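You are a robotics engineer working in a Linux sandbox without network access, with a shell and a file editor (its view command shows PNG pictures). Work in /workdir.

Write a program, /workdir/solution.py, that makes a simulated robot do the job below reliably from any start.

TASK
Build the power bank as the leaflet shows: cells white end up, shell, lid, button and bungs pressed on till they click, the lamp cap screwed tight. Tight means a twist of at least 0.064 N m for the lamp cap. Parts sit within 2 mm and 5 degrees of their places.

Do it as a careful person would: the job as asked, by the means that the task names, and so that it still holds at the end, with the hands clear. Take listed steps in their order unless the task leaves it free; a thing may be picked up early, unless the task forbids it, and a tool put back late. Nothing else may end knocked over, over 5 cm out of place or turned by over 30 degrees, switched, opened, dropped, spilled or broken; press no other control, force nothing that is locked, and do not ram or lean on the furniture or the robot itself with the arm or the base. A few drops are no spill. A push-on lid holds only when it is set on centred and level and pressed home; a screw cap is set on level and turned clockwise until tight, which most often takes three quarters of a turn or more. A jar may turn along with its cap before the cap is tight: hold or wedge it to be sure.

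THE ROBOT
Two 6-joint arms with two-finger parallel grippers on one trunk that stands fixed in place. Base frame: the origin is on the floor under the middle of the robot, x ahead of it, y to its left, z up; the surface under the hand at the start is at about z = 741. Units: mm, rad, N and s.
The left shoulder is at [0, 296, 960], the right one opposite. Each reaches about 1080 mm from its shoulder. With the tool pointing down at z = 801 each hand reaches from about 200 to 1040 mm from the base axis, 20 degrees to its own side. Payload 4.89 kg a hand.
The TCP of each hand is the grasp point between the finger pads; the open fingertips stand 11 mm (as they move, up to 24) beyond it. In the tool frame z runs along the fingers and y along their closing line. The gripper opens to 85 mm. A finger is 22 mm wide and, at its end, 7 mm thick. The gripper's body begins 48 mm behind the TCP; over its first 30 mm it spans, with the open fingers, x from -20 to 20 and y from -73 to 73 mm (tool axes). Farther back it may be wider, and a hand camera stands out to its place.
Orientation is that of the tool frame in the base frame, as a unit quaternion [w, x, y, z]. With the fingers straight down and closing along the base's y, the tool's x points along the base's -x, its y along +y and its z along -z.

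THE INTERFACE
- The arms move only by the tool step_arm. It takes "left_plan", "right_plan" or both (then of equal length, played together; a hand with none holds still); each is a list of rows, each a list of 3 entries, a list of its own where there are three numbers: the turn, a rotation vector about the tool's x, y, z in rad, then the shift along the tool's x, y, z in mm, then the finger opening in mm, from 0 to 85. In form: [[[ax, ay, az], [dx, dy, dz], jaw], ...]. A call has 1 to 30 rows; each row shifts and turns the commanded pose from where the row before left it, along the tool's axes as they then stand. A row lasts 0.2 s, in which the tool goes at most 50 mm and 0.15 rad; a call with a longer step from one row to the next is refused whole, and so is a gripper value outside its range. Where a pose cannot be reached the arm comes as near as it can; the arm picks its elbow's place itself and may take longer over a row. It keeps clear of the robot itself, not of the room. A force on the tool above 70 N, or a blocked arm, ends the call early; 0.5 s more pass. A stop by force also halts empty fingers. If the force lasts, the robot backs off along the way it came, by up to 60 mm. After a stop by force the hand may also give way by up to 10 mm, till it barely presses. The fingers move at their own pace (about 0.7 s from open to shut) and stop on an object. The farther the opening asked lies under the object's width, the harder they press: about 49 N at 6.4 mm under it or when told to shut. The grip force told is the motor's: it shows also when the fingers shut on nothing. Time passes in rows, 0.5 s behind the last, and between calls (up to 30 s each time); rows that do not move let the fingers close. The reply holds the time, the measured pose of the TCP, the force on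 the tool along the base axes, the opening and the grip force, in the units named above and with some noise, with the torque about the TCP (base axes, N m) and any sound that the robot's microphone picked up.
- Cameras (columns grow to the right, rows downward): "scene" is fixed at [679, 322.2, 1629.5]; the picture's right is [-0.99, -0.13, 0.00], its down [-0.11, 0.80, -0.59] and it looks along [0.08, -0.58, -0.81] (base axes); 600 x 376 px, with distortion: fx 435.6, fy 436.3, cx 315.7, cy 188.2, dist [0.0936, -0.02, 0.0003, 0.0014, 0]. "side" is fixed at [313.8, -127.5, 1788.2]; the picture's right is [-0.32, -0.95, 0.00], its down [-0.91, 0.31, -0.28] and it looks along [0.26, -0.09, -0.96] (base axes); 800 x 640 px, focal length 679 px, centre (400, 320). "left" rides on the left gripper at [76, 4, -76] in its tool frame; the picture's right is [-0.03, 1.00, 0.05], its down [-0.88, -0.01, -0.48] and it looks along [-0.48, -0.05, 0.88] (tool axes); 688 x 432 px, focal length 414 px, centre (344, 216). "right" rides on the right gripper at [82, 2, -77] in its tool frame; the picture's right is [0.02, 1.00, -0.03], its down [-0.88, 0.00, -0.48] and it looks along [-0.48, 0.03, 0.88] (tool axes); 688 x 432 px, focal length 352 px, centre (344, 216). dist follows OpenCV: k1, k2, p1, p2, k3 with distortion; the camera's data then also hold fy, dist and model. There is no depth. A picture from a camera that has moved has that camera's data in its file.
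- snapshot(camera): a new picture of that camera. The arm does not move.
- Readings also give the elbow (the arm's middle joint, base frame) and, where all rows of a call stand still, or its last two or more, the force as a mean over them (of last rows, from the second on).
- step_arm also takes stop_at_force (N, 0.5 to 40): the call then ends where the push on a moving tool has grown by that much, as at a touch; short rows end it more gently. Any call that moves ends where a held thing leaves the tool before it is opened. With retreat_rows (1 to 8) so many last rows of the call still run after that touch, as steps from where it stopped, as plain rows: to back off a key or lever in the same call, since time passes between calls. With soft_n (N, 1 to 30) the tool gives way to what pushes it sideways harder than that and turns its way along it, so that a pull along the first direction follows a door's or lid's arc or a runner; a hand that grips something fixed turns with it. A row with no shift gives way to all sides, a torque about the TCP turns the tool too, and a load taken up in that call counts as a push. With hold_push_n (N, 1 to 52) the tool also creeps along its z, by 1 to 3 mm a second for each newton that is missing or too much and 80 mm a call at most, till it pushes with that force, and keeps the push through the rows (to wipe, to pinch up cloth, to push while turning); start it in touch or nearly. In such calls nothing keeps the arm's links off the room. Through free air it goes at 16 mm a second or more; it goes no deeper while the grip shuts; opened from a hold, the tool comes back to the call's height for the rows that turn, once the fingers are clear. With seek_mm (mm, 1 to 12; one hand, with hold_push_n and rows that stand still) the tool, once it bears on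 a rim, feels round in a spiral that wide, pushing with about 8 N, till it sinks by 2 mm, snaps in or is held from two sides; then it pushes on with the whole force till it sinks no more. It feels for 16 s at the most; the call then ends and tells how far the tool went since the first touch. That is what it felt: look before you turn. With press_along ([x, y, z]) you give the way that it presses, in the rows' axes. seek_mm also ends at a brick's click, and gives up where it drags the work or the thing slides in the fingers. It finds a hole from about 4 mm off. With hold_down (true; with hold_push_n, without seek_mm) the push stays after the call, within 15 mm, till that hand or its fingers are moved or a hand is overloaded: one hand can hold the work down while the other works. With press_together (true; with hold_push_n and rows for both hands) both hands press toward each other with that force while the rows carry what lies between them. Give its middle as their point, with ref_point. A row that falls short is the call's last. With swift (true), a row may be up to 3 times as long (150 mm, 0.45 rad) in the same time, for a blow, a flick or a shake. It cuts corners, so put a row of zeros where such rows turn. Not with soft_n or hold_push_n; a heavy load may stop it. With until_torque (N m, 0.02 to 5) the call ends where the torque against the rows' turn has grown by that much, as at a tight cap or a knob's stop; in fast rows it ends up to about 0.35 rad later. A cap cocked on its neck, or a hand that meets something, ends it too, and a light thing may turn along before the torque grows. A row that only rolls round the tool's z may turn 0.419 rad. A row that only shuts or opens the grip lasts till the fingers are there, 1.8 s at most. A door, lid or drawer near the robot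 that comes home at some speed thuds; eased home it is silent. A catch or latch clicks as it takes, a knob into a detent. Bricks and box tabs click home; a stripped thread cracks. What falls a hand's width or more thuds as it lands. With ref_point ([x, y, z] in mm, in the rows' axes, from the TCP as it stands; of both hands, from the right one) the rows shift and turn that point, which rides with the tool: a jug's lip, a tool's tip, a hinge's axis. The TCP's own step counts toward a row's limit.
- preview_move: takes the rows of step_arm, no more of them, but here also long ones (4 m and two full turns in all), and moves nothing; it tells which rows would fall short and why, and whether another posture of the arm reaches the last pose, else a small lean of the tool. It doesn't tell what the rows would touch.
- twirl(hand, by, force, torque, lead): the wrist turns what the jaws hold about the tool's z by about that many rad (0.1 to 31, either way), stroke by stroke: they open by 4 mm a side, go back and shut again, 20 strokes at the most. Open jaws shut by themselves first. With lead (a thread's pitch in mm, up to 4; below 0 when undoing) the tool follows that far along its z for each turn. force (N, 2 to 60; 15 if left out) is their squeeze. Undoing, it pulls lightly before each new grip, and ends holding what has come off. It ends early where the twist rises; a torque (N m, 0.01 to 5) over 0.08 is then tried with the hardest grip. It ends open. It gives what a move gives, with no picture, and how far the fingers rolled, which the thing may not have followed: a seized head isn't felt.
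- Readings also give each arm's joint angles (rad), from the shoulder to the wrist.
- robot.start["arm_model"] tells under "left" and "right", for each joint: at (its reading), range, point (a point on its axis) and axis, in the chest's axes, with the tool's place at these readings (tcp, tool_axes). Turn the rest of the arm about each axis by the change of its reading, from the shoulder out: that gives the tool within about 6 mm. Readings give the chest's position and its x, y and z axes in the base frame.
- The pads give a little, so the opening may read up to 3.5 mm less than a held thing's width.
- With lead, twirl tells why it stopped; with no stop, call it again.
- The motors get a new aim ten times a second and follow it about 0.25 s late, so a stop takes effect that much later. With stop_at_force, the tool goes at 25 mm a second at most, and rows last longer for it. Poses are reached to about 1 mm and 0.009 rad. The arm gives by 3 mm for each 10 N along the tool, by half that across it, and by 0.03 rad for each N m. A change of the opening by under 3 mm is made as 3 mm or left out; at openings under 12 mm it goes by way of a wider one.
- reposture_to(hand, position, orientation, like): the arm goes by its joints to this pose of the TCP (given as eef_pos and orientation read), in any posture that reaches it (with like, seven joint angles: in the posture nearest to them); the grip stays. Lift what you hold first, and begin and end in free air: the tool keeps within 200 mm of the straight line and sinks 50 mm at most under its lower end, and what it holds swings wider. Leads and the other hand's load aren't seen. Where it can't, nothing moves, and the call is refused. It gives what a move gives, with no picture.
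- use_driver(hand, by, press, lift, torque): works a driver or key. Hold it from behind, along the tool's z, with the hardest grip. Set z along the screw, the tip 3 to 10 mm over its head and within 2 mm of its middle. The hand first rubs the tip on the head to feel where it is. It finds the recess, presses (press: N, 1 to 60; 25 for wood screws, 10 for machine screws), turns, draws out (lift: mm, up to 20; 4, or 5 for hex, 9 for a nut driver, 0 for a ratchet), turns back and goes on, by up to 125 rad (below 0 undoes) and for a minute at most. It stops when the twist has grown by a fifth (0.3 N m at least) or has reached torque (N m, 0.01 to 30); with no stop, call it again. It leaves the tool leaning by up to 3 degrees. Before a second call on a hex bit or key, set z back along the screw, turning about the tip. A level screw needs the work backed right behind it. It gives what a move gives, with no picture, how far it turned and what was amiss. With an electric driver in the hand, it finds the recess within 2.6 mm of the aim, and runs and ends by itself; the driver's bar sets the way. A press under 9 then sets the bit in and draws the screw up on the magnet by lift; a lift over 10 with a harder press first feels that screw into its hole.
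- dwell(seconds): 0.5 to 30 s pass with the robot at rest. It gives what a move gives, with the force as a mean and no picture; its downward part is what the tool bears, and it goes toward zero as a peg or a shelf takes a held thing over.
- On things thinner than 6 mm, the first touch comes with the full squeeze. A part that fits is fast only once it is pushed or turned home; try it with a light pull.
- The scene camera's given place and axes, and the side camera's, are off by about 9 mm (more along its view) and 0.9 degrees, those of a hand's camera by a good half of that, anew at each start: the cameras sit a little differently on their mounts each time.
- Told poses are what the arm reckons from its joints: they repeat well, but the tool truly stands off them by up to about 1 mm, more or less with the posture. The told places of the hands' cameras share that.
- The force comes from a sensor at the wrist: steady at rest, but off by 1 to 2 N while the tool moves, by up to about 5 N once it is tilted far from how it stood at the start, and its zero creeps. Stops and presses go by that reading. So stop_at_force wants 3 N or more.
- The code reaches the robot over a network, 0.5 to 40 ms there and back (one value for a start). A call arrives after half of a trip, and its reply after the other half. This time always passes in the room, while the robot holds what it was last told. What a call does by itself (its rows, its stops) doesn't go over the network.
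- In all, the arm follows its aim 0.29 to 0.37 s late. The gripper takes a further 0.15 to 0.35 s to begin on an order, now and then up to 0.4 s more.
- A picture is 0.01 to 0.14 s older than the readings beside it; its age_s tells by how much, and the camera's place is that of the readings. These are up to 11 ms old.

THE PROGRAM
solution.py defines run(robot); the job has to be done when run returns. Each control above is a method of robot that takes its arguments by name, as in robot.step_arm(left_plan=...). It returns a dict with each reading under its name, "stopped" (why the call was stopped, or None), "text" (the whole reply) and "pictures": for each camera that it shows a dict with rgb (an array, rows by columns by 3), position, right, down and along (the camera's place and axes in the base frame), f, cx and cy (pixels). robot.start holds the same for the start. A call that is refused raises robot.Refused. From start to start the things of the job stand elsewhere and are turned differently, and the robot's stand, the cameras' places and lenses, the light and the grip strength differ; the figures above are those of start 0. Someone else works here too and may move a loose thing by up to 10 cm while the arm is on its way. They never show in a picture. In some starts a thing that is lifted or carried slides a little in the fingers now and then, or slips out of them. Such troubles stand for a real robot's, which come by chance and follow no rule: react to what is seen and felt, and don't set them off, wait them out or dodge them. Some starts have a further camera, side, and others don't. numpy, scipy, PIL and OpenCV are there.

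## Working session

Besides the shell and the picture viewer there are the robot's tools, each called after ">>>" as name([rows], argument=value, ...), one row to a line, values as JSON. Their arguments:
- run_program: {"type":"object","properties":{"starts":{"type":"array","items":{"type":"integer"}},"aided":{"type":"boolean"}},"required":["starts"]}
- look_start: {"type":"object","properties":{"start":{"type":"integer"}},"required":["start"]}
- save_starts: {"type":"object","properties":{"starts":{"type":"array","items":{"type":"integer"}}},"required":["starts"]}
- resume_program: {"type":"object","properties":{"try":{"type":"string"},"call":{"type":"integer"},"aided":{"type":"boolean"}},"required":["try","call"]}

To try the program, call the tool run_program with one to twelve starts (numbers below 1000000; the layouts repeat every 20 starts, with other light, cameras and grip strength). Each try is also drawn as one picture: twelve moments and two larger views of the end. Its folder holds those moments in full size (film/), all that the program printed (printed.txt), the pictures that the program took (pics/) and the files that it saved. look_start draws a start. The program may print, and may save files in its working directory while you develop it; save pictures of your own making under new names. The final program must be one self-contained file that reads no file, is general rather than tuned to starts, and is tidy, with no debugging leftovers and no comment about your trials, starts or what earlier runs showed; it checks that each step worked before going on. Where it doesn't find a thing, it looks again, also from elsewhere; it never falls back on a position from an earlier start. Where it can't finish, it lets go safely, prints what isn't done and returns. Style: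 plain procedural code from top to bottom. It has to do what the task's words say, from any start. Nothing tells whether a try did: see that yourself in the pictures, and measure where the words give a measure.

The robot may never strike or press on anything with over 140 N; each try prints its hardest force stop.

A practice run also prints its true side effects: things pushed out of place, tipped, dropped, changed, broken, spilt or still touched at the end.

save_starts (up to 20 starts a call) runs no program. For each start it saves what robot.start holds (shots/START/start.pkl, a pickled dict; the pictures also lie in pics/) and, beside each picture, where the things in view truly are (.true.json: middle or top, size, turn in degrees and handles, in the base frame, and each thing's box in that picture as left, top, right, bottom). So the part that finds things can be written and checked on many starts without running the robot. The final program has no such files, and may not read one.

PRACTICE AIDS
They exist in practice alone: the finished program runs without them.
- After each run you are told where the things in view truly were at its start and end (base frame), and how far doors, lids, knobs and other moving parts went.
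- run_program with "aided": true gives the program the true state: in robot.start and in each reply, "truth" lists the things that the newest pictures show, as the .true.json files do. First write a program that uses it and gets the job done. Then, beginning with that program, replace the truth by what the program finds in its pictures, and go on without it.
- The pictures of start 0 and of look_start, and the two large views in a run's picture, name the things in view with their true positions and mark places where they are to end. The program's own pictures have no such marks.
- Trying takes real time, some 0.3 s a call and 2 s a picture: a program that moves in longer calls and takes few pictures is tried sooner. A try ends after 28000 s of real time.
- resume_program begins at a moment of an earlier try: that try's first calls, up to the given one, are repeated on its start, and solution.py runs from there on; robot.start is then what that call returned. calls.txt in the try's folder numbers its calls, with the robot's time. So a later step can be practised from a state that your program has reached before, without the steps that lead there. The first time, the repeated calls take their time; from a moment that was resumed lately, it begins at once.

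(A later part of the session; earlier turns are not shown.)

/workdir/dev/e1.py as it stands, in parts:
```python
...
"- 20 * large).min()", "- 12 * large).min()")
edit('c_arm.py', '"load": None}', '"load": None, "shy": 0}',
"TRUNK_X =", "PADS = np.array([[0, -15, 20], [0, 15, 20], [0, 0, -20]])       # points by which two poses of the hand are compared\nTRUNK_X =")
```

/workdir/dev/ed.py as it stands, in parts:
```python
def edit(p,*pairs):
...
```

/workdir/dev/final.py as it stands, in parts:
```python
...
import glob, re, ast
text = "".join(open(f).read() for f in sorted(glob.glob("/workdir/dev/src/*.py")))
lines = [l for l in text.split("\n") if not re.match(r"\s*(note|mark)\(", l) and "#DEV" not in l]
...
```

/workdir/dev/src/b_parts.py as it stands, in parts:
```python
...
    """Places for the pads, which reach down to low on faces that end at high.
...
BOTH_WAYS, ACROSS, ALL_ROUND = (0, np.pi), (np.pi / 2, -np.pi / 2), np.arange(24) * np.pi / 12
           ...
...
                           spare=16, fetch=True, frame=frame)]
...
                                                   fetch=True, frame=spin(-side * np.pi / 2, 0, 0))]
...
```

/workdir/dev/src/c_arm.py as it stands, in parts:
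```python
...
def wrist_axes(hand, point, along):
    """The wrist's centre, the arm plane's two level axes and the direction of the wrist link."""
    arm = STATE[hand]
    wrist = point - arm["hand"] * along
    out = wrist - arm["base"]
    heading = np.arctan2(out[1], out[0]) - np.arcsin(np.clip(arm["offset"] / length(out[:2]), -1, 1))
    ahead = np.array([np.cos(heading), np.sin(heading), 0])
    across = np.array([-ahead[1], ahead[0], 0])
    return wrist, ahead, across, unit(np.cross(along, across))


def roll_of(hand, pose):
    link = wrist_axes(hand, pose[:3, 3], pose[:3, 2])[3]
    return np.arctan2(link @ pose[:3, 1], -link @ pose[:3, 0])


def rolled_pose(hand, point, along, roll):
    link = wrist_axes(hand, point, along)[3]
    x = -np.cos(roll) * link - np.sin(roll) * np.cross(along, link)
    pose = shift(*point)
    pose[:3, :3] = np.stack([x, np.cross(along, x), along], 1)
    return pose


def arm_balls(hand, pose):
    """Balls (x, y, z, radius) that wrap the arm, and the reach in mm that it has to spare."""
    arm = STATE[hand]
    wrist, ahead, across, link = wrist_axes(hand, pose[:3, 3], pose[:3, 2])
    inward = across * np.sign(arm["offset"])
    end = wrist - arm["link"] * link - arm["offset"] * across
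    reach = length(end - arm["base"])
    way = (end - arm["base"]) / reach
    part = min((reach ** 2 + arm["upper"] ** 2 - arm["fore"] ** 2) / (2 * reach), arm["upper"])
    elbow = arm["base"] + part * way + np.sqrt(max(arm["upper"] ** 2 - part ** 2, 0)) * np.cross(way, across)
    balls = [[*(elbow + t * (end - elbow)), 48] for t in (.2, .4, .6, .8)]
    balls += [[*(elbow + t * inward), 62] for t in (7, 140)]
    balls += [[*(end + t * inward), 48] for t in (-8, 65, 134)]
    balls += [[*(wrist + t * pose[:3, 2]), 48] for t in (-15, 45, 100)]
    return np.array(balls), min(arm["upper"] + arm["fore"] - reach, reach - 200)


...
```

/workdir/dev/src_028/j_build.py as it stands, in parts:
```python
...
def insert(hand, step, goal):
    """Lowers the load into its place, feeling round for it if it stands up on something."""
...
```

```bash
cd /workdir/dev; grep -n "wrist_axes" src/*.py *.py | head; cat > /tmp/e.py <<'EOF'
import sys; sys.path.insert(0,'/workdir/dev')
from ed import edit
edit('c_arm.py',
'''"""The wrist's centre, the arm plane's two level axes and the direction of the wrist link."""''',
'''"""The wrist's centre, the direction across the arm's plane and the direction of the wrist link."""''',
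'''    ahead = np.array([np.cos(heading), np.sin(heading), 0])
    across = np.array([-ahead[1], ahead[0], 0])
    return wrist, ahead, across, unit''', '''    across = np.array([-np.sin(heading), np.cos(heading), 0])
    return wrist, across, unit''',
'pose[:3, 2])[3]', 'pose[:3, 2])[2]', 'along)[3]', 'along)[2]',
'wrist, ahead, across, link =', 'wrist, across, link =')
edit('b_parts.py',
'''
                           spare=16''', '''
                            spare=16''',
'''        + [way for side in (-1, 1) for way in pinch(80, 5, 27.5, [(x, 40 * side) for x in (0, -40, 40)], BOTH_WAYS,
                                                   fetch=True,''', '''        + [way for side in (-1, 1) for way in pinch(80, 5, 27.5, [(x, 40 * side) for x in (0, -40, 40)], BOTH_WAYS,
                                                    fetch=True,''')
EOF
python3 /tmp/e.py && python3 final.py; sed -n 100,280p ../solution.py
```

```text
src/c_arm.py:46:def wrist_axes(hand, point, along):
src/c_arm.py:58:    link = wrist_axes(hand, pose[:3, 3], pose[:3, 2])[3]
src/c_arm.py:63:    link = wrist_axes(hand, point, along)[3]
src/c_arm.py:73:    wrist, ahead, across, link = wrist_axes(hand, pose[:3, 3], pose[:3, 2])
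unused top: {'run'}
1928 lines

def trace(points, colour, sign=1, **more):
    """A convex outline; sign tells whether its inside is higher (1) or lower (-1) in that channel.

    It shows from above (facing 1, as flat ones do unless told otherwise), from below (-1) or from all sides (0).
    """
    return {"points": points, "channel": colour, "sign": sign, "facing": int(np.ptp(points[:, 2]) == 0), **more}


def solid(size_x, size_y, low, high, x=0.0, y=0.0, radius=0.0):
    """An upright block with rounded corners."""
    return x, y, (low + high) / 2, size_x / 2, size_y / 2, (high - low) / 2, radius


def post(radius, low, high, x=0.0, y=0.0):
    return solid(2 * radius, 2 * radius, low, high, x, y, radius)


STEEP, FLAT = (0, -.2, .25), (.5, .75, -.45, 1.0)      # tilts of the tool; those above 0 lift the camera


def pinch(width, low, high, points=((0, 0),), yaws=(0,), tilts=STEEP + FLAT[:2], asides=(0,), cost=0, **more):
    """Places for the pads, which reach down to low on faces that end at high.

    spare: how much wider the fingers open; squeeze: how much narrower they shut;
    fetch: it serves only to bring the part nearer; frame: the part is turned by this first.
    """
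    return [{"width": width, "low": low, "high": high, "point": point, "yaw": yaw, "tilt": tilt, "aside": aside,
             "cost": cost + 8 * abs(tilt) + 0.1 * abs(aside), "spare": 12, "squeeze": 20, "fetch": False,
             "frame": np.eye(4), **more} for point in points for yaw in yaws for tilt in tilts for aside in asides]


CELL_GRID = [(x, y) for x in (-37.5, -12.5, 12.5, 37.5) for y in (-13, 13)]
CELLS_X = -17.25        # the middle of the cells on the holder, whose origin is level with its sockets' floors
HOLDER_TOP = 12.1
NECK_X = -42.2          # the lamp's neck on the lid
STANDING = np.eye(4)
ON_END, ON_SIDE = spin(0, np.pi / 2, 0), spin(-np.pi / 2, 0, 0)
BOTH_WAYS, ACROSS, ALL_ROUND = (0, np.pi), (np.pi / 2, -np.pi / 2), np.arange(24) * np.pi / 12
CARDS, SMALL = ("divider", "board"), ("button", "cap", "bung")
WARM = ("divider", "plate", "button", "bung")       # their colours may pass for each other
PORTS = [trace(rectangle(5, 12, 73, 0, y), "grey", -1, round=1) for y in (-12, 12)]
POCKETS = [trace(circle(10.4, 0, x, y), "grey", -1, facing=-1) for x, y in CELL_GRID]
HOLLOW = [trace(circle(13.9, 0), "grey", facing=-1), trace(circle(9.6, 0), "grey", -1, facing=-1)]
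SLANTS, LEANS = (-1.1, -.9, -.7, .7, .9, 1.1), (-1.3, -1.1, -.5, .5, 1.1, 1.3)

# count: how many the power bank takes; hull: the body as it shows; solids: the room it takes up;
# turns: the turns that leave it the same; colour: its paint; coat: the painted bodies, if not the hull;
# sought: the ways of lying in which the paint finds it at a glance; rests: how it may be laid on the table;
# leans: the slants from which it tips back onto its foot;
# loops: the outlines that show on it as it stands; held: those that show elsewhere, if they differ;
# ends: a channel, places high and low in it that tell its ends apart, and the way they face; holds: where to take it.
PARTS = {
    "holder": {
        "count": 1, "hull": box(135.6, 50, 0, HOLDER_TOP), "turns": (0,),
        "solids": [solid(135.6, 50, 0, HOLDER_TOP), solid(156, 74, -12, 4), solid(200, 22, -12, -2)],
        "loops": [trace(circle(6.05, 0, x + CELLS_X, y), "grey", well=(HOLDER_TOP, 8.6)) for x, y in CELL_GRID]},
    "shell": {
        "count": 1, "hull": box(141, 55, 0, 80), "turns": BOTH_WAYS,
        "colour": "teal", "sought": [STANDING, ON_SIDE], "rests": [STANDING, ON_SIDE],
        "solids": [solid(141, 2, 0, 80, 0, y) for y in (-26.5, 26.5)] + [solid(2, 55, 0, 80, x) for x in (-69.5, 69.5)],
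        "loops": [trace(box(141, 55, 0, 80), "teal")],
        "holds": pinch(55, 60, 80)
        + [way for rim, frame in ((80, STANDING), (0, DOWN)) for depth, cost in ((22, 0), (13, 4))
           for way in pinch(2, rim - depth, rim, [(69.5, 0)], ACROSS, SLANTS, (0, -5, 5), cost,
                            spare=16, fetch=True, frame=frame)]
        + [way for side in (-1, 1) for way in pinch(80, 5, 27.5, [(x, 40 * side) for x in (0, -40, 40)], BOTH_WAYS,
                                                    fetch=True, frame=spin(-side * np.pi / 2, 0, 0))]
        + pinch(55, 60, 80, [(-45, 0), (45, 0)], cost=3, fetch=True)},
    "lid": {
        "count": 1, "hull": box(141, 55.5, 6, 11.5), "turns": (0,),
        "colour": "black", "coat": [box(140, 54.5, 1, 11.5)], "rests": [STANDING, DOWN], "leans": LEANS,
        "solids": [solid(141, 55.5, 0, 11.5), post(8.5, 11, 17, NECK_X), post(2.5, 11, 17, 4.5)],
        "loops": [trace(box(141, 55.5, 6, 11.5), "grey", -1, round=4, facing=1),
                  trace(circle(8.45, 17, NECK_X), "grey"),
                  trace(np.r_[box(141, 55.5, 6, 11.5), rectangle(136, 50.5, 0)], "grey", -1, round=4, facing=-1)],
        "ends": ("grey", circle(5.5, 17, NECK_X), circle(19, 11.5, NECK_X), 1),
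        "holds": pinch(55, 6, 11.5, yaws=BOTH_WAYS)
        + pinch(55, 4, 11.5, [(-40, 0), (40, 0)], BOTH_WAYS, cost=3, fetch=True)},
    "spacer": {
        "count": 1, "hull": box(99.2, 49.3, 0, 10), "turns": BOTH_WAYS, "rests": [STANDING, DOWN], "leans": LEANS,
        "solids": [solid(99.2, 49.3, 0, 10), post(2, 10, 16, -25), post(2, 10, 16, 25)],
        "loops": POCKETS + [trace(circle(5.45, 10, x, y), "grey", -1) for x, y in CELL_GRID],
        "held": POCKETS + [trace(circle(5.45, 10, x, y), "grey", 0) for x, y in CELL_GRID]
        + [trace(box(99, 49, 0, 10), "grey", 0, round=4)],
        "ends": ("grey", circle(3, 0), circle(8, 0, 12.5, 13), -1),
        "holds": pinch(49, 2.5, 10) + pinch(49, 2.5, 10, [(-30, 0), (30, 0)], cost=3, fetch=True)},
    "plate": {
        "count": 1, "hull": np.vstack([box(91.3, 39.7, 0, 1.7), box(21.6, 13.7, 2, 9.9)]), "turns": BOTH_WAYS,
        "colour": "orange", "coat": [box(91.3, 39.7, 0, 1.7)], "sought": [STANDING],
        "rests": [STANDING, DOWN], "leans": LEANS,
        "solids": [solid(91.3, 39.7, 0, 1.7), solid(21.6, 13.7, 0, 10)],
        "loops": [trace(box(91.3, 39.7, 0, 1.7), "warm", round=4),
                  trace(box(21.6, 13.7, 2, 9.9), "lemon", round=2, facing=1)],
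        "ends": ("lemon", circle(4, 9.9), circle(4, 1.7, 36), 1),
        "holds": pinch(14, 3.8, 10) + pinch(21.8, 3.8, 10, yaws=ACROSS[:1], cost=2)
        + pinch(39.7, 0, 1.7, [(-34, 0), (0, 0), (34, 0)], tilts=(0,), cost=12, squeeze=4, fetch=True)},
    "cell": {
        "count": 8, "hull": drum(9, 0, 65), "turns": ALL_ROUND, "colour": "purple", "rests": [STANDING, ON_END],
        "solids": [post(9, 0, 65)],
        "loops": [trace(drum(9, 0.5, 64), "purple"), trace(circle(7.15, 64), "grey")],
        "ends": ("grey", circle(5.4, 64), circle(1.2, 64.5), 1),
        "holds": pinch(18, 46, 64, asides=(0, -5.5, 5.5), spare=9)
        + pinch(18, 26, 40, tilts=(0,), cost=5, spare=9, fetch=True)
        + pinch(65, -5, 5, [(0, 32.5)], BOTH_WAYS, asides=(0, -6, 6), cost=5, fetch=True, frame=ON_SIDE)},
    "divider": {
        "count": 1, "hull": box(1.8, 42, 0, 62), "turns": BOTH_WAYS,
        "colour": "red", "sought": [STANDING], "rests": [ON_END],
        "solids": [solid(1.8, 42, 0, 62)],
        "loops": [trace(box(1.8, 42, 0, 62), "red")],
        "holds": pinch(42, 42, 62, asides=(0, -4, 4), squeeze=2.5)
        + pinch(42, 10, 30, tilts=(0,), cost=5, squeeze=2.5, fetch=True)
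        + pinch(62, -5, 5, [(0, 31)], tilts=(0,), cost=8, squeeze=2.5, fetch=True, frame=ON_SIDE)},
    "board": {
        "count": 1, "hull": box(7, 42, 0, 73), "turns": BOTH_WAYS,
        "colour": "green", "coat": [box(1.6, 41.6, 0, 66)], "rests": [ON_END],
        "solids": [solid(7, 42, 0, 73)],
        "loops": PORTS, "held": PORTS + [trace(box(1.6, 41.6, 0, 60), "green", round=2)],
        "ends": ("green", box(0, 24, 1, 3), box(0, 24, 63, 65), 0),
        "holds": pinch(41.6, 46, 66) + pinch(41.6, 10, 30, tilts=(0,), cost=5, fetch=True)
        + pinch(73, -5, 5, [(0, 36.5)], tilts=(0,), cost=8, fetch=True, frame=ON_SIDE)},
    "cap": {
        "count": 1, "hull": drum(14, 0, 11), "turns": ALL_ROUND, "rests": [STANDING, ON_END], "leans": (.4, .7),
        "solids": [post(14, 0, 15)],
        "loops": HOLLOW + [trace(circle(13.9, 11), "grey")],
        "held": HOLLOW + [trace(drum(13.9, 0, 11), "grey", 0), trace(circle(13.9, 11), "grey", 0)],
        "ends": ("grey", circle(11.5, 0), circle(6, 0), -1),
        "holds": pinch(27.7, 3.5, 11, tilts=(0,)) + pinch(27.7, 2.5, 11, tilts=STEEP + FLAT, fetch=True)},
    "button": {
        "count": 1, "hull": drum(7.15, 0, 9.6), "turns": ALL_ROUND,
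        "colour": "orange", "sought": [STANDING], "rests": [STANDING, ON_END], "leans": (.3, .55),
        "solids": [post(7.15, 0, 9.6)],
        "loops": [trace(drum(7.15, 0, 9.6), "warm")],
        "ends": ("grey", circle(5.4, 0), circle(1, 0), -1),
        "holds": pinch(14.8, 3, 9.6, tilts=STEEP)
        + pinch(14.8, 2, 7.6, tilts=STEEP + FLAT, asides=(0, -5, 5), fetch=True)},
    "bung": {
        "count": 2, "hull": box(12, 18, 4.8, 12.8), "turns": BOTH_WAYS,
        "colour": "yellow", "coat": [box(11.6, 17.4, 4.8, 12.8), box(5.5, 12, 0, 4.8)],
        "sought": [STANDING], "rests": [STANDING, ON_END, ON_SIDE],
        "solids": [solid(11.6, 17.4, 0, 12.8, radius=1.5)],
        "loops": [trace(box(11.6, 17.4, 5.1, 12.6), "warm", round=2)],
        "holds": pinch(11.4, 6.5, 12.8, yaws=ACROSS[:1], tilts=STEEP, asides=(0, -3, 3))
        + [way for width, yaw, cost in ((11.4, np.pi / 2, 0), (17.4, 0, 0), (19.8, .58, 5), (19.8, -.58, 5))
           for way in pinch(width, 4, 12.8, yaws=(yaw,), tilts=STEEP + FLAT, cost=cost, fetch=True)]},
}


def stage(kind, place, entry, seated, push, finish=None):
    """A part's place on the holder; how far above it the part can first touch, and lies when it has gone in;
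    the force that guides it in; how it is made fast."""
    return {"kind": kind, "place": place, "entry": entry, "seated": seated, "push": push, "finish": finish}


GOES = 12               # how often a step is tried
PROBES = ((0, 0), (0, 0), (0, 1), (0, -1), (1, 0), (-1, 0), (0, 0), (1, 1), (-1, -1), (1, -1), (-1, 1),
          (2.2, 0), (-2.2, 0), (0, 2.2), (0, -2.2))
PUSHES = (14, 22, 28, 34, 40, 46, 52)       # N; the last two are more than a grip holds
TWIST = 0.16            # N m; well over what the cap needs, as the wrist's reading is noisy
THREAD = 3.2            # how far the cap sinks as it is screwed on
PITCH = 1.0
STEPS = [stage("cell", (x + CELLS_X, y, 0), HOLDER_TOP, 4, 10) for x, y in CELL_GRID] + [
    stage("divider", (38, 0, 0), HOLDER_TOP, 4, 5),
    stage("board", (56, 0, 0), HOLDER_TOP, 4, 8),
    stage("spacer", (CELLS_X, 0, 57), 8, 2.5, 8),
    stage("plate", (CELLS_X, 0, 67), 6, 2.5, 6),
    stage("shell", (0, 0, 0), 74, 4, 10, "click"),
    stage("lid", (0.2, 0, 74), 6, 3.5, 8, "click"),
    stage("button", (4.7, 0, 86), 4.5, 2.8, 4, "click"),
    stage("cap", (NECK_X + 0.3, 0, 89.5), 1.5, 1, 3, "screw"),
    stage("bung", (56, -12, 81.7), 5, 7, 4, "click"),
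    stage("bung", (56, 12, 81.7), 5, 7, 4, "click")]


# ---------------------------------------------------------------- the arms and the room

OTHER = {"left": "right", "right": "left"}
WALL_X = 440            # the side wall in the bench frame
WALL_Y = 400            # the back wall
FRONT_Y = -380          # the table's front edge
NEXT_X = -420           # where the things of the job next to this one begin
```

>>> run_program(starts=[200,201,202,203,204,205,206,207,208,209,210,211])

```text
start 200: the program ran to its end; ended at 1077 s after 484 calls; force stops 0; side effects: none; picture: runs/050_start200/film.png
truly, at the start (base frame, mm): purple cell middle [566.0, 39.0, 771.0], turned -180.0 degrees; purple cell middle [801.0, 46.0, 771.0], turned -39.0 degrees; purple cell middle [592.0, -69.0, 775.0], turned 75.0 degrees; purple cell middle [772.0, -109.0, 771.0], turned 72.0 degrees; purple cell middle [585.0, -105.0, 775.0], turned 30.0 degrees; purple cell middle [623.0, -113.0, 775.0], turned -60.0 degrees; purple cell middle [677.0, -108.0, 771.0], turned 151.0 degrees; purple cell middle [713.0, -169.0, 771.0], turned 116.0 degrees; fibre divider middle [855.0, -117.0, 774.0], turned -82.0 degrees; charging board middle [860.0, -157.0, 779.0], turned -82.0 degrees; cell spacer middle [939.0, 24.0, 749.0], turned -150.0 degrees; contact plate middle [805.0, -255.0, 757.0], turned -111.0 degrees; case shell middle [773.0, -500.0, 767.0], turned -93.0 degrees; case lid middle [671.0, -510.0, 749.0], turned -80.0 degrees; lamp cap middle [674.0, -616.0, 748.0], turned -78.0 degrees; button cap middle [666.0, -659.0, 746.0], turned -118.0 degrees
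truly, at the end (base frame, mm): purple cell middle [728.0, -241.0, 783.0], turned 141.0 degrees; purple cell middle [720.0, -287.0, 783.0], turned -123.0 degrees; purple cell middle [692.0, -307.0, 783.0], turned 111.0 degrees; purple cell middle [700.0, -260.0, 783.0], turned 138.0 degrees; purple cell middle [717.0, -310.0, 783.0], turned -42.0 degrees; purple cell middle [724.0, -264.0, 783.0], turned -129.0 degrees; purple cell middle [704.0, -238.0, 783.0], turned 142.0 degrees; purple cell middle [696.0, -284.0, 783.0], turned -178.0 degrees; fibre divider middle [873.0, -112.0, 775.0], turned -82.0 degrees; charging board middle [860.0, -157.0, 779.0], turned -82.0 degrees; cell spacer middle [939.0, 24.0, 749.0], turned -150.0 degrees; contact plate middle [805.0, -255.0, 757.0], turned -111.0 degrees; case shell middle [773.0, -500.0, 767.0], turned -93.0 degrees; case lid middle [671.0, -510.0, 749.0], turned -80.0 degrees; lamp cap middle [674.0, -616.0, 748.0], turned -78.0 degrees; button cap middle [666.0, -659.0, 746.0], turned -118.0 degrees
the divider slipped out of the fingers
the divider lies where no hand gets at it
the divider lies where no hand gets at it
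the divider lies where no hand gets at it
the divider lies where no hand gets at it
the divider lies where no hand gets at it
the divider lies where no hand gets at it
the divider lies where no hand gets at it
the divider lies where no hand gets at it
the divider lies where no hand gets at it
the divider lies where no hand gets at it
the divider lies where no hand gets at it
the divider could not be fitted
not fitted: divider, board, spacer, plate, shell, lid, button, cap, bung, bung

start 201: the program ran to its end; ended at 1344 s after 727 calls; force stops 0; side effects: none; picture: runs/050_start201/film.png
truly, at the start (base frame, mm): purple cell middle [625.0, 54.0, 781.0], turned -103.0 degrees; purple cell middle [854.0, -33.0, 781.0], turned -28.0 degrees; purple cell middle [734.0, -16.0, 785.0], turned -18.0 degrees; purple cell middle [778.0, -26.0, 785.0], turned -121.0 degrees; purple cell middle [724.0, -59.0, 785.0], turned 6.0 degrees; purple cell middle [768.0, -69.0, 785.0], turned -63.0 degrees; purple cell middle [638.0, -153.0, 781.0], turned -92.0 degrees; purple cell middle [710.0, -167.0, 781.0], turned 79.0 degrees; fibre divider middle [892.0, -131.0, 784.0], turned -106.0 degrees; charging board middle [879.0, -176.0, 790.0], turned -106.0 degrees; cell spacer middle [942.0, -21.0, 754.0], turned 114.0 degrees; contact plate middle [842.0, -282.0, 762.0], turned -98.0 degrees; case shell middle [834.0, -431.0, 775.0], turned -88.0 degrees; case lid middle [747.0, -608.0, 755.0], turned 67.0 degrees; lamp cap middle [648.0, -389.0, 754.0], turned 43.0 degrees; button cap middle [503.0, -506.0, 751.0], turned -89.0 degrees
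truly, at the end (base frame, mm): purple cell middle [750.0, -224.0, 794.0], turned -128.0 degrees; purple cell middle [777.0, -230.0, 794.0], turned -53.0 degrees; purple cell middle [735.0, -305.0, 794.0], turned 32.0 degrees; purple cell middle [773.0, -256.0, 794.0], turned 168.0 degrees; purple cell middle [763.0, -310.0, 794.0], turned -64.0 degrees; purple cell middle [740.0, -278.0, 794.0], turned 1.0 degrees; purple cell middle [744.0, -251.0, 794.0], turned -27.0 degrees; purple cell middle [768.0, -283.0, 794.0], turned 8.0 degrees; fibre divider middle [745.0, -326.0, 792.0], turned -100.0 degrees; charging board middle [742.0, -343.0, 798.0], turned -100.0 degrees; cell spacer middle [756.0, -267.0, 829.0], turned 80.0 degrees; contact plate middle [757.0, -267.0, 837.0], turned -100.0 degrees; case shell middle [753.0, -286.0, 802.0], turned -100.0 degrees; case lid middle [753.0, -286.0, 848.0], turned -100.0 degrees; lamp cap middle [761.0, -241.0, 860.0], turned -157.0 degrees; button cap middle [752.0, -291.0, 857.0], turned -53.0 degrees
the plate is no longer between the fingers
the power bank is built

start 202: the program ran to its end; ended at 1678 s after 886 calls; force stops 0; side effects: none; picture: runs/050_start202/film.png
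truly, at the start (base frame, mm): purple cell middle [574.0, 100.0, 772.0], turned 142.0 degrees; purple cell middle [678.0, 183.0, 776.0], turned 118.0 degrees; purple cell middle [648.0, 135.0, 776.0], turned -17.0 degrees; purple cell middle [687.0, 146.0, 776.0], turned -154.0 degrees; purple cell middle [658.0, 97.0, 776.0], turned -135.0 degrees; purple cell middle [697.0, 108.0, 776.0], turned 89.0 degrees; purple cell middle [619.0, -92.0, 772.0], turned 101.0 degrees; purple cell middle [675.0, -190.0, 772.0], turned -136.0 degrees; fibre divider middle [787.0, 94.0, 774.0], turned -88.0 degrees; charging board middle [788.0, 51.0, 779.0], turned -88.0 degrees; cell spacer middle [576.0, -326.0, 748.0], turned -63.0 degrees; contact plate middle [868.0, -96.0, 754.0], turned -93.0 degrees; case shell middle [949.0, -378.0, 767.0], turned -8.0 degrees; case lid middle [530.0, -3.0, 748.0], turned -12.0 degrees; lamp cap middle [579.0, -109.0, 747.0], turned -122.0 degrees; button cap middle [679.0, -471.0, 745.0], turned 65.0 degrees
truly, at the end (base frame, mm): purple cell middle [745.0, -45.0, 783.0], turned 121.0 degrees; purple cell middle [748.0, -69.0, 783.0], turned 37.0 degrees; purple cell middle [727.0, -97.0, 783.0], turned 22.0 degrees; purple cell middle [732.0, -121.0, 783.0], turned -115.0 degrees; purple cell middle [752.0, -93.0, 783.0], turned 160.0 degrees; purple cell middle [756.0, -117.0, 783.0], turned 24.0 degrees; purple cell middle [720.0, -49.0, 783.0], turned 110.0 degrees; purple cell middle [723.0, -73.0, 783.0], turned -9.0 degrees; fibre divider middle [746.0, -135.0, 782.0], turned -81.0 degrees; charging board middle [750.0, -156.0, 787.0], turned -81.0 degrees; cell spacer middle [738.0, -83.0, 815.0], turned 99.0 degrees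; contact plate middle [738.0, -83.0, 822.0], turned -81.0 degrees; case shell middle [740.0, -100.0, 791.0], turned 99.0 degrees; case lid middle [740.0, -100.0, 832.0], turned -80.0 degrees; lamp cap middle [734.0, -59.0, 843.0], turned 64.0 degrees; button cap middle [741.0, -105.0, 841.0], turned 114.0 degrees
the cell slipped out of the fingers
the plate slipped out of the fingers
the shell slipped out of the fingers
the bung is not where it was seen
the power bank is built

start 203: the program ran to its end; ended at 1274 s after 699 calls; force stops 0; side effects: none; picture: runs/050_start203/film.png
truly, at the start (base frame, mm): purple cell middle [615.0, 6.0, 768.0], turned -133.0 degrees; purple cell middle [713.0, 159.0, 772.0], turned -131.0 degrees; purple cell middle [688.0, 109.0, 772.0], turned -10.0 degrees; purple cell middle [726.0, 123.0, 772.0], turned 142.0 degrees; purple cell middle [702.0, 73.0, 772.0], turned 138.0 degrees; purple cell middle [739.0, 87.0, 772.0], turned -111.0 degrees; purple cell middle [715.0, 37.0, 772.0], turned 68.0 degrees; purple cell middle [858.0, -101.0, 768.0], turned -61.0 degrees; fibre divider middle [858.0, 32.0, 770.0], turned -101.0 degrees; charging board middle [850.0, -9.0, 776.0], turned -101.0 degrees; cell spacer middle [912.0, -158.0, 755.0], turned 103.0 degrees; contact plate middle [875.0, 169.0, 742.0], turned 16.0 degrees; case shell middle [842.0, -465.0, 763.0], turned 84.0 degrees; case lid middle [609.0, -198.0, 745.0], turned -70.0 degrees; lamp cap middle [760.0, -399.0, 744.0], turned 153.0 degrees; button cap middle [864.0, -201.0, 742.0], turned -84.0 degrees
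truly, at the end (base frame, mm): purple cell middle [771.0, -120.0, 779.0], turned -162.0 degrees; purple cell middle [771.0, -145.0, 779.0], turned 140.0 degrees; purple cell middle [772.0, -169.0, 779.0], turned -99.0 degrees; purple cell middle [746.0, -169.0, 779.0], turned -156.0 degrees; purple cell middle [772.0, -193.0, 779.0], turned 64.0 degrees; purple cell middle [746.0, -146.0, 779.0], turned -79.0 degrees; purple cell middle [747.0, -193.0, 779.0], turned 99.0 degrees; purple cell middle [745.0, -122.0, 779.0], turned -62.0 degrees; fibre divider middle [761.0, -210.0, 778.0], turned -89.0 degrees; charging board middle [760.0, -225.0, 783.0], turned -88.0 degrees; cell spacer middle [758.0, -157.0, 811.0], turned -89.0 degrees; contact plate middle [758.0, -158.0, 817.0], turned -89.0 degrees; case shell middle [759.0, -174.0, 787.0], turned 92.0 degrees; case lid middle [759.0, -174.0, 828.0], turned -89.0 degrees; lamp cap middle [758.0, -134.0, 838.0], turned 145.0 degrees; button cap middle [759.0, -179.0, 836.0], turned -132.0 degrees
the bung is no longer between the fingers
the power bank is built

start 204: the program ran to its end; ended at 1152 s after 645 calls; force stops 0; side effects: none; picture: runs/050_start204/film.png
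truly, at the start (base frame, mm): purple cell middle [702.0, 195.0, 765.0], turned 48.0 degrees; purple cell middle [816.0, 46.0, 765.0], turned 61.0 degrees; purple cell middle [553.0, 37.0, 769.0], turned 29.0 degrees; purple cell middle [748.0, 103.0, 765.0], turned -115.0 degrees; purple cell middle [543.0, -3.0, 769.0], turned 179.0 degrees; purple cell middle [584.0, -14.0, 769.0], turned -139.0 degrees; purple cell middle [585.0, -203.0, 765.0], turned 175.0 degrees; purple cell middle [748.0, -178.0, 765.0], turned -99.0 degrees; fibre divider middle [710.0, 27.0, 768.0], turned -90.0 degrees; charging board middle [710.0, -18.0, 773.0], turned -90.0 degrees; cell spacer middle [539.0, -275.0, 740.0], turned -4.0 degrees; contact plate middle [820.0, -119.0, 747.0], turned 80.0 degrees; case shell middle [800.0, -463.0, 773.0], turned -97.0 degrees; case lid middle [860.0, 145.0, 740.0], turned 17.0 degrees; lamp cap middle [632.0, -356.0, 740.0], turned -64.0 degrees; button cap middle [578.0, -551.0, 737.0], turned -121.0 degrees
truly, at the end (base frame, mm): purple cell middle [672.0, -172.0, 777.0], turned 105.0 degrees; purple cell middle [697.0, -198.0, 777.0], turned -16.0 degrees; purple cell middle [673.0, -121.0, 777.0], turned 12.0 degrees; purple cell middle [672.0, -147.0, 777.0], turned -58.0 degrees; purple cell middle [700.0, -122.0, 777.0], turned 147.0 degrees; purple cell middle [699.0, -148.0, 777.0], turned 144.0 degrees; purple cell middle [697.0, -173.0, 777.0], turned 114.0 degrees; purple cell middle [671.0, -198.0, 777.0], turned -26.0 degrees; fibre divider middle [682.0, -216.0, 776.0], turned -93.0 degrees; charging board middle [682.0, -232.0, 781.0], turned -92.0 degrees; cell spacer middle [685.0, -160.0, 810.0], turned 88.0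 degrees; contact plate middle [685.0, -159.0, 818.0], turned 88.0 degrees; case shell middle [684.0, -177.0, 785.0], turned 88.0 degrees; case lid middle [684.0, -177.0, 829.0], turned -92.0 degrees; lamp cap middle [686.0, -134.0, 840.0], turned -26.0 degrees; button cap middle [684.0, -182.0, 837.0], turned -180.0 degrees
the button is not where it was seen
the power bank is built

start 205: the program ran to its end; ended at 1272 s after 711 calls; force stops 0; side effects: none; picture: runs/050_start205/film.png
truly, at the start (base frame, mm): purple cell middle [714.0, 306.0, 762.0], turned -166.0 degrees; purple cell middle [688.0, 238.0, 765.0], turned -35.0 degrees; purple cell middle [557.0, 201.0, 762.0], turned -11.0 degrees; purple cell middle [684.0, 201.0, 765.0], turned 165.0 degrees; purple cell middle [642.0, 168.0, 765.0], turned 19.0 degrees; purple cell middle [681.0, 164.0, 765.0], turned 92.0 degrees; purple cell middle [638.0, 130.0, 765.0], turned -78.0 degrees; purple cell middle [616.0, 25.0, 762.0], turned 175.0 degrees; fibre divider middle [821.0, 196.0, 764.0], turned -109.0 degrees; charging board middle [808.0, 158.0, 769.0], turned -109.0 degrees; cell spacer middle [886.0, 381.0, 739.0], turned -166.0 degrees; contact plate middle [905.0, -2.0, 746.0], turned -92.0 degrees; case shell middle [938.0, -204.0, 757.0], turned 136.0 degrees; case lid middle [836.0, -290.0, 739.0], turned -84.0 degrees; lamp cap middle [702.0, -201.0, 738.0], turned -85.0 degrees; button cap middle [1014.0, -312.0, 736.0], turned -40.0 degrees
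truly, at the end (base frame, mm): purple cell middle [775.0, -26.0, 773.0], turned -78.0 degrees; purple cell middle [751.0, -32.0, 773.0], turned 24.0 degrees; purple cell middle [758.0, 42.0, 773.0], turned -40.0 degrees; purple cell middle [740.0, 13.0, 773.0], turned -136.0 degrees; purple cell middle [745.0, -10.0, 773.0], turned 79.0 degrees; purple cell middle [764.0, 19.0, 773.0], turned 31.0 degrees; purple cell middle [769.0, -4.0, 773.0], turned -139.0 degrees; purple cell middle [734.0, 36.0, 773.0], turned 175.0 degrees; fibre divider middle [767.0, -45.0, 771.0], turned 104.0 degrees; charging board middle [770.0, -60.0, 776.0], turned 104.0 degrees; cell spacer middle [754.0, 4.0, 803.0], turned -76.0 degrees; contact plate middle [754.0, 5.0, 810.0], turned 104.0 degrees; case shell middle [758.0, -11.0, 780.0], turned 104.0 degrees; case lid middle [758.0, -11.0, 820.0], turned -76.0 degrees; lamp cap middle [749.0, 27.0, 830.0], turned -36.0 degrees; button cap middle [760.0, -15.0, 828.0], turned -152.0 degrees
the power bank is built

start 206: the program ran to its end; ended at 1122 s after 618 calls; force stops 0; side effects: none; picture: runs/050_start206/film.png
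truly, at the start (base frame, mm): purple cell middle [751.0, -100.0, 776.0], turned -141.0 degrees; purple cell middle [653.0, -47.0, 780.0], turned -66.0 degrees; purple cell middle [605.0, -75.0, 780.0], turned -50.0 degrees; purple cell middle [644.0, -85.0, 780.0], turned 102.0 degrees; purple cell middle [595.0, -112.0, 780.0], turned -2.0 degrees; purple cell middle [635.0, -122.0, 780.0], turned 59.0 degrees; purple cell middle [586.0, -150.0, 780.0], turned 61.0 degrees; purple cell middle [823.0, -224.0, 776.0], turned -80.0 degrees; fibre divider middle [804.0, -123.0, 779.0], turned -113.0 degrees; charging board middle [787.0, -162.0, 784.0], turned -113.0 degrees; cell spacer middle [770.0, 10.0, 753.0], turned 86.0 degrees; contact plate middle [856.0, -317.0, 759.0], turned -120.0 degrees; case shell middle [800.0, -548.0, 771.0], turned 143.0 degrees; case lid middle [541.0, -302.0, 753.0], turned 6.0 degrees; lamp cap middle [578.0, -395.0, 752.0], turned -77.0 degrees; button cap middle [660.0, -422.0, 750.0], turned -112.0 degrees
truly, at the end (base frame, mm): purple cell middle [718.0, -266.0, 788.0], turned -152.0 degrees; purple cell middle [713.0, -290.0, 788.0], turned -18.0 degrees; purple cell middle [733.0, -319.0, 788.0], turned -122.0 degrees; purple cell middle [737.0, -295.0, 788.0], turned 30.0 degrees; purple cell middle [703.0, -338.0, 788.0], turned 46.0 degrees; purple cell middle [708.0, -314.0, 788.0], turned 123.0 degrees; purple cell middle [728.0, -343.0, 788.0], turned -10.0 degrees; purple cell middle [743.0, -271.0, 788.0], turned -91.0 degrees; fibre divider middle [713.0, -355.0, 786.0], turned -102.0 degrees; charging board middle [709.0, -372.0, 791.0], turned -102.0 degrees; cell spacer middle [723.0, -305.0, 819.0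], turned 78.0 degrees; contact plate middle [723.0, -304.0, 826.0], turned -102.0 degrees; case shell middle [719.0, -321.0, 795.0], turned 78.0 degrees; case lid middle [719.0, -321.0, 836.0], turned -101.0 degrees; lamp cap middle [727.0, -281.0, 847.0], turned 21.0 degrees; button cap middle [718.0, -326.0, 844.0], turned -126.0 degrees
the power bank is built

start 207: the program ran to its end; ended at 1346 s after 749 calls; force stops 0; side effects: none; picture: runs/050_start207/film.png
truly, at the start (base frame, mm): purple cell middle [646.0, -33.0, 769.0], turned -105.0 degrees; purple cell middle [632.0, -104.0, 773.0], turned 138.0 degrees; purple cell middle [587.0, -132.0, 773.0], turned -158.0 degrees; purple cell middle [624.0, -141.0, 773.0], turned 52.0 degrees; purple cell middle [579.0, -168.0, 773.0], turned -146.0 degrees; purple cell middle [617.0, -177.0, 773.0], turned 5.0 degrees; purple cell middle [571.0, -205.0, 773.0], turned 114.0 degrees; purple cell middle [519.0, -297.0, 769.0], turned 156.0 degrees; fibre divider middle [708.0, -198.0, 772.0], turned -100.0 degrees; charging board middle [701.0, -238.0, 777.0], turned -100.0 degrees; cell spacer middle [436.0, -190.0, 747.0], turned -80.0 degrees; contact plate middle [714.0, -420.0, 754.0], turned -99.0 degrees; case shell middle [610.0, -655.0, 776.0], turned -97.0 degrees; case lid middle [381.0, -343.0, 747.0], turned -153.0 degrees; lamp cap middle [613.0, -526.0, 746.0], turned -144.0 degrees; button cap middle [696.0, -421.0, 744.0], turned -121.0 degrees
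truly, at the end (base frame, mm): purple cell middle [608.0, -402.0, 781.0], turned -32.0 degrees; purple cell middle [616.0, -333.0, 781.0], turned 87.0 degrees; purple cell middle [614.0, -356.0, 781.0], turned 135.0 degrees; purple cell middle [590.0, -352.0, 781.0], turned -60.0 degrees; purple cell middle [611.0, -379.0, 781.0], turned 147.0 degrees; purple cell middle [587.0, -375.0, 781.0], turned -107.0 degrees; purple cell middle [584.0, -398.0, 781.0], turned 2.0 degrees; purple cell middle [593.0, -330.0, 781.0], turned 149.0 degrees; fibre divider middle [594.0, -416.0, 779.0], turned 83.0 degrees; charging board middle [592.0, -435.0, 784.0], turned 83.0 degrees; cell spacer middle [600.0, -366.0, 811.0], turned 83.0 degrees; contact plate middle [601.0, -366.0, 817.0], turned -97.0 degrees; case shell middle [598.0, -382.0, 787.0], turned -97.0 degrees; case lid middle [598.0, -382.0, 827.0], turned -97.0 degrees; lamp cap middle [603.0, -343.0, 837.0], turned -175.0 degrees; button cap middle [598.0, -386.0, 835.0], turned -93.0 degrees
the cell slipped out of the fingers
the board is not where it was seen
the button is no longer between the fingers
the power bank is built

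start 208: the program ran to its end; ended at 2072 s after 1112 calls; force stops 0; side effects: none; picture: runs/050_start208/film.png
truly, at the start (base frame, mm): purple cell middle [492.0, 132.0, 769.0], turned -62.0 degrees; purple cell middle [727.0, 173.0, 773.0], turned -170.0 degrees; purple cell middle [687.0, 136.0, 773.0], turned 14.0 degrees; purple cell middle [727.0, 136.0, 773.0], turned -81.0 degrees; purple cell middle [687.0, 99.0, 773.0], turned -151.0 degrees; purple cell middle [726.0, 98.0, 773.0], turned 125.0 degrees; purple cell middle [668.0, -6.0, 769.0], turned -156.0 degrees; purple cell middle [671.0, -143.0, 769.0], turned -123.0 degrees; fibre divider middle [850.0, 47.0, 772.0], turned -113.0 degrees; charging board middle [834.0, 9.0, 777.0], turned -113.0 degrees; cell spacer middle [846.0, -138.0, 756.0], turned 95.0 degrees; contact plate middle [831.0, 161.0, 744.0], turned 166.0 degrees; case shell middle [938.0, -462.0, 765.0], turned 121.0 degrees; case lid middle [769.0, -329.0, 747.0], turned -171.0 degrees; lamp cap middle [655.0, -320.0, 746.0], turned 13.0 degrees; button cap middle [597.0, -186.0, 744.0], turned -101.0 degrees
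truly, at the end (base frame, mm): purple cell middle [771.0, -102.0, 781.0], turned -106.0 degrees; purple cell middle [771.0, -125.0, 781.0], turned 116.0 degrees; purple cell middle [746.0, -149.0, 781.0], turned 61.0 degrees; purple cell middle [771.0, -149.0, 781.0], turned -156.0 degrees; purple cell middle [747.0, -172.0, 781.0], turned -91.0 degrees; purple cell middle [771.0, -172.0, 781.0], turned 48.0 degrees; purple cell middle [746.0, -125.0, 781.0], turned -95.0 degrees; purple cell middle [746.0, -102.0, 781.0], turned -121.0 degrees; fibre divider middle [759.0, -188.0, 779.0], turned -89.0 degrees; charging board middle [759.0, -204.0, 784.0], turned -89.0 degrees; cell spacer middle [759.0, -137.0, 811.0], turned 90.0 degrees; contact plate middle [758.0, -138.0, 818.0], turned 91.0 degrees; case shell middle [759.0, -154.0, 788.0], turned -89.0 degrees; case lid middle [759.0, -154.0, 828.0], turned -89.0 degrees; lamp cap middle [758.0, -114.0, 838.0], turned -94.0 degrees; button cap middle [759.0, -158.0, 836.0], turned -92.0 degrees
the cell slipped out of the fingers
the shell does not go in
the power bank is built

start 209: the program ran to its end; ended at 2430 s after 1380 calls; force stops 0; side effects: none; picture: runs/050_start209/film.png
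truly, at the start (base frame, mm): purple cell middle [526.0, 116.0, 779.0], turned -6.0 degrees; purple cell middle [672.0, -9.0, 779.0], turned -26.0 degrees; purple cell middle [521.0, 3.0, 783.0], turned 7.0 degrees; purple cell middle [559.0, 19.0, 783.0], turned 172.0 degrees; purple cell middle [537.0, -34.0, 783.0], turned 117.0 degrees; purple cell middle [575.0, -17.0, 783.0], turned -79.0 degrees; purple cell middle [496.0, -246.0, 779.0], turned 127.0 degrees; purple cell middle [561.0, -148.0, 779.0], turned -15.0 degrees; fibre divider middle [774.0, -43.0, 781.0], turned -71.0 degrees; charging board middle [789.0, -84.0, 787.0], turned -71.0 degrees; cell spacer middle [760.0, -345.0, 765.0], turned 92.0 degrees; contact plate middle [752.0, 60.0, 752.0], turned -115.0 degrees; case shell middle [757.0, -501.0, 786.0], turned -101.0 degrees; case lid middle [558.0, -409.0, 755.0], turned -40.0 degrees; lamp cap middle [845.0, -569.0, 754.0], turned 161.0 degrees; button cap middle [561.0, -255.0, 751.0], turned 115.0 degrees
truly, at the end (base frame, mm): purple cell middle [647.0, -208.0, 791.0], turned -101.0 degrees; purple cell middle [621.0, -206.0, 791.0], turned 30.0 degrees; purple cell middle [617.0, -256.0, 791.0], turned 33.0 degrees; purple cell middle [619.0, -231.0, 791.0], turned -161.0 degrees; purple cell middle [643.0, -258.0, 791.0], turned 38.0 degrees; purple cell middle [645.0, -233.0, 791.0], turned -157.0 degrees; purple cell middle [649.0, -183.0, 791.0], turned 123.0 degrees; purple cell middle [623.0, -181.0, 791.0], turned -19.0 degrees; fibre divider middle [629.0, -276.0, 789.0], turned 86.0 degrees; charging board middle [628.0, -291.0, 795.0], turned 86.0 degrees; cell spacer middle [633.0, -219.0, 823.0], turned -94.0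 degrees; contact plate middle [641.0, -219.0, 834.0], turned -94.0 degrees; case shell middle [632.0, -238.0, 798.0], turned 86.0 degrees; case lid middle [633.0, -238.0, 843.0], turned -94.0 degrees; lamp cap middle [845.0, -569.0, 754.0], turned 161.0 degrees; button cap middle [561.0, -255.0, 751.0], turned 115.0 degrees
the lid did not click
the lid did not click
the lid did not click
the lid did not click
the lid did not click
the lid did not click
the lid did not click
the lid did not click
the lid did not click
the lid did not click
the lid did not click
the lid could not be fitted
not fitted: lid, button, cap, bung, bung

start 210: the program ran to its end; ended at 1390 s after 757 calls; force stops 0; side effects: none; picture: runs/050_start210/film.png
truly, at the start (base frame, mm): purple cell middle [549.0, -40.0, 772.0], turned 24.0 degrees; purple cell middle [742.0, 62.0, 777.0], turned 165.0 degrees; purple cell middle [684.0, 49.0, 777.0], turned -58.0 degrees; purple cell middle [721.0, 27.0, 777.0], turned -160.0 degrees; purple cell middle [663.0, 14.0, 777.0], turned 18.0 degrees; purple cell middle [700.0, -8.0, 777.0], turned 76.0 degrees; purple cell middle [642.0, -21.0, 777.0], turned 175.0 degrees; purple cell middle [844.0, -361.0, 772.0], turned 64.0 degrees; fibre divider middle [794.0, -50.0, 775.0], turned -98.0 degrees; charging board middle [788.0, -94.0, 781.0], turned -98.0 degrees; cell spacer middle [851.0, -212.0, 758.0], turned 86.0 degrees; contact plate middle [905.0, 94.0, 744.0], turned 163.0 degrees; case shell middle [856.0, -528.0, 767.0], turned 105.0 degrees; case lid middle [724.0, -408.0, 748.0], turned 0.0 degrees; lamp cap middle [713.0, -599.0, 747.0], turned -56.0 degrees; button cap middle [713.0, -532.0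, 744.0], turned -135.0 degrees
truly, at the end (base frame, mm): purple cell middle [734.0, -197.0, 785.0], turned -57.0 degrees; purple cell middle [737.0, -172.0, 785.0], turned 130.0 degrees; purple cell middle [710.0, -169.0, 785.0], turned -78.0 degrees; purple cell middle [729.0, -248.0, 785.0], turned 150.0 degrees; purple cell middle [708.0, -194.0, 785.0], turned 73.0 degrees; purple cell middle [703.0, -246.0, 785.0], turned 131.0 degrees; purple cell middle [732.0, -222.0, 785.0], turned 95.0 degrees; purple cell middle [705.0, -220.0, 785.0], turned 149.0 degrees; fibre divider middle [714.0, -264.0, 783.0], turned -95.0 degrees; charging board middle [713.0, -281.0, 789.0], turned -95.0 degrees; cell spacer middle [720.0, -209.0, 818.0], turned 84.0 degrees; contact plate middle [720.0, -209.0, 825.0], turned 85.0 degrees; case shell middle [718.0, -226.0, 792.0], turned 85.0 degrees; case lid middle [718.0, -226.0, 836.0], turned -95.0 degrees; lamp cap middle [722.0, -183.0, 847.0], turned -157.0 degrees; button cap middle [718.0, -231.0, 845.0], turned -35.0 degrees
the cell slipped out of the fingers
the spacer slipped out of the fingers
the shell slipped out of the fingers
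the power bank is built

start 211: the program ran to its end; ended at 1398 s after 803 calls; force stops 0; side effects: none; picture: runs/050_start211/film.png
truly, at the start (base frame, mm): purple cell middle [558.0, 91.0, 782.0], turned -24.0 degrees; purple cell middle [769.0, 255.0, 786.0], turned -85.0 degrees; purple cell middle [729.0, 211.0, 786.0], turned -33.0 degrees; purple cell middle [772.0, 214.0, 786.0], turned 40.0 degrees; purple cell middle [732.0, 169.0, 786.0], turned 165.0 degrees; purple cell middle [776.0, 172.0, 786.0], turned 143.0 degrees; purple cell middle [675.0, -192.0, 782.0], turned -59.0 degrees; purple cell middle [768.0, -220.0, 782.0], turned 53.0 degrees; fibre divider middle [875.0, 164.0, 784.0], turned -114.0 degrees; charging board middle [856.0, 123.0, 790.0], turned -114.0 degrees; cell spacer middle [621.0, -20.0, 756.0], turned -99.0 degrees; contact plate middle [927.0, -118.0, 763.0], turned -78.0 degrees; case shell middle [1081.0, -331.0, 776.0], turned 28.0 degrees; case lid middle [899.0, -358.0, 757.0], turned -73.0 degrees; lamp cap middle [672.0, -346.0, 756.0], turned -62.0 degrees; button cap middle [737.0, -80.0, 753.0], turned 123.0 degrees
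truly, at the end (base frame, mm): purple cell middle [789.0, -5.0, 794.0], turned -32.0 degrees; purple cell middle [826.0, -80.0, 794.0], turned -3.0 degrees; purple cell middle [796.0, -57.0, 794.0], turned 34.0 degrees; purple cell middle [799.0, -82.0, 794.0], turned 92.0 degrees; purple cell middle [819.0, -27.0, 794.0], turned 157.0 degrees; purple cell middle [823.0, -54.0, 794.0], turned 30.0 degrees; purple cell middle [792.0, -31.0, 794.0], turned 23.0 degrees; purple cell middle [816.0, -1.0, 794.0], turned 60.0 degrees; fibre divider middle [814.0, -100.0, 793.0], turned 97.0 degrees; charging board middle [817.0, -121.0, 798.0], turned 97.0 degrees; cell spacer middle [807.0, -42.0, 828.0], turned -83.0 degrees; contact plate middle [807.0, -43.0, 836.0], turned -83.0 degrees; case shell middle [810.0, -60.0, 802.0], turned 97.0 degrees; case lid middle [810.0, -60.0, 847.0], turned -83.0 degrees; lamp cap middle [804.0, -17.0, 858.0], turned -21.0 degrees; button cap middle [810.0, -66.0, 856.0], turned 126.0 degrees
the shell slipped out of the fingers
the power bank is built
```

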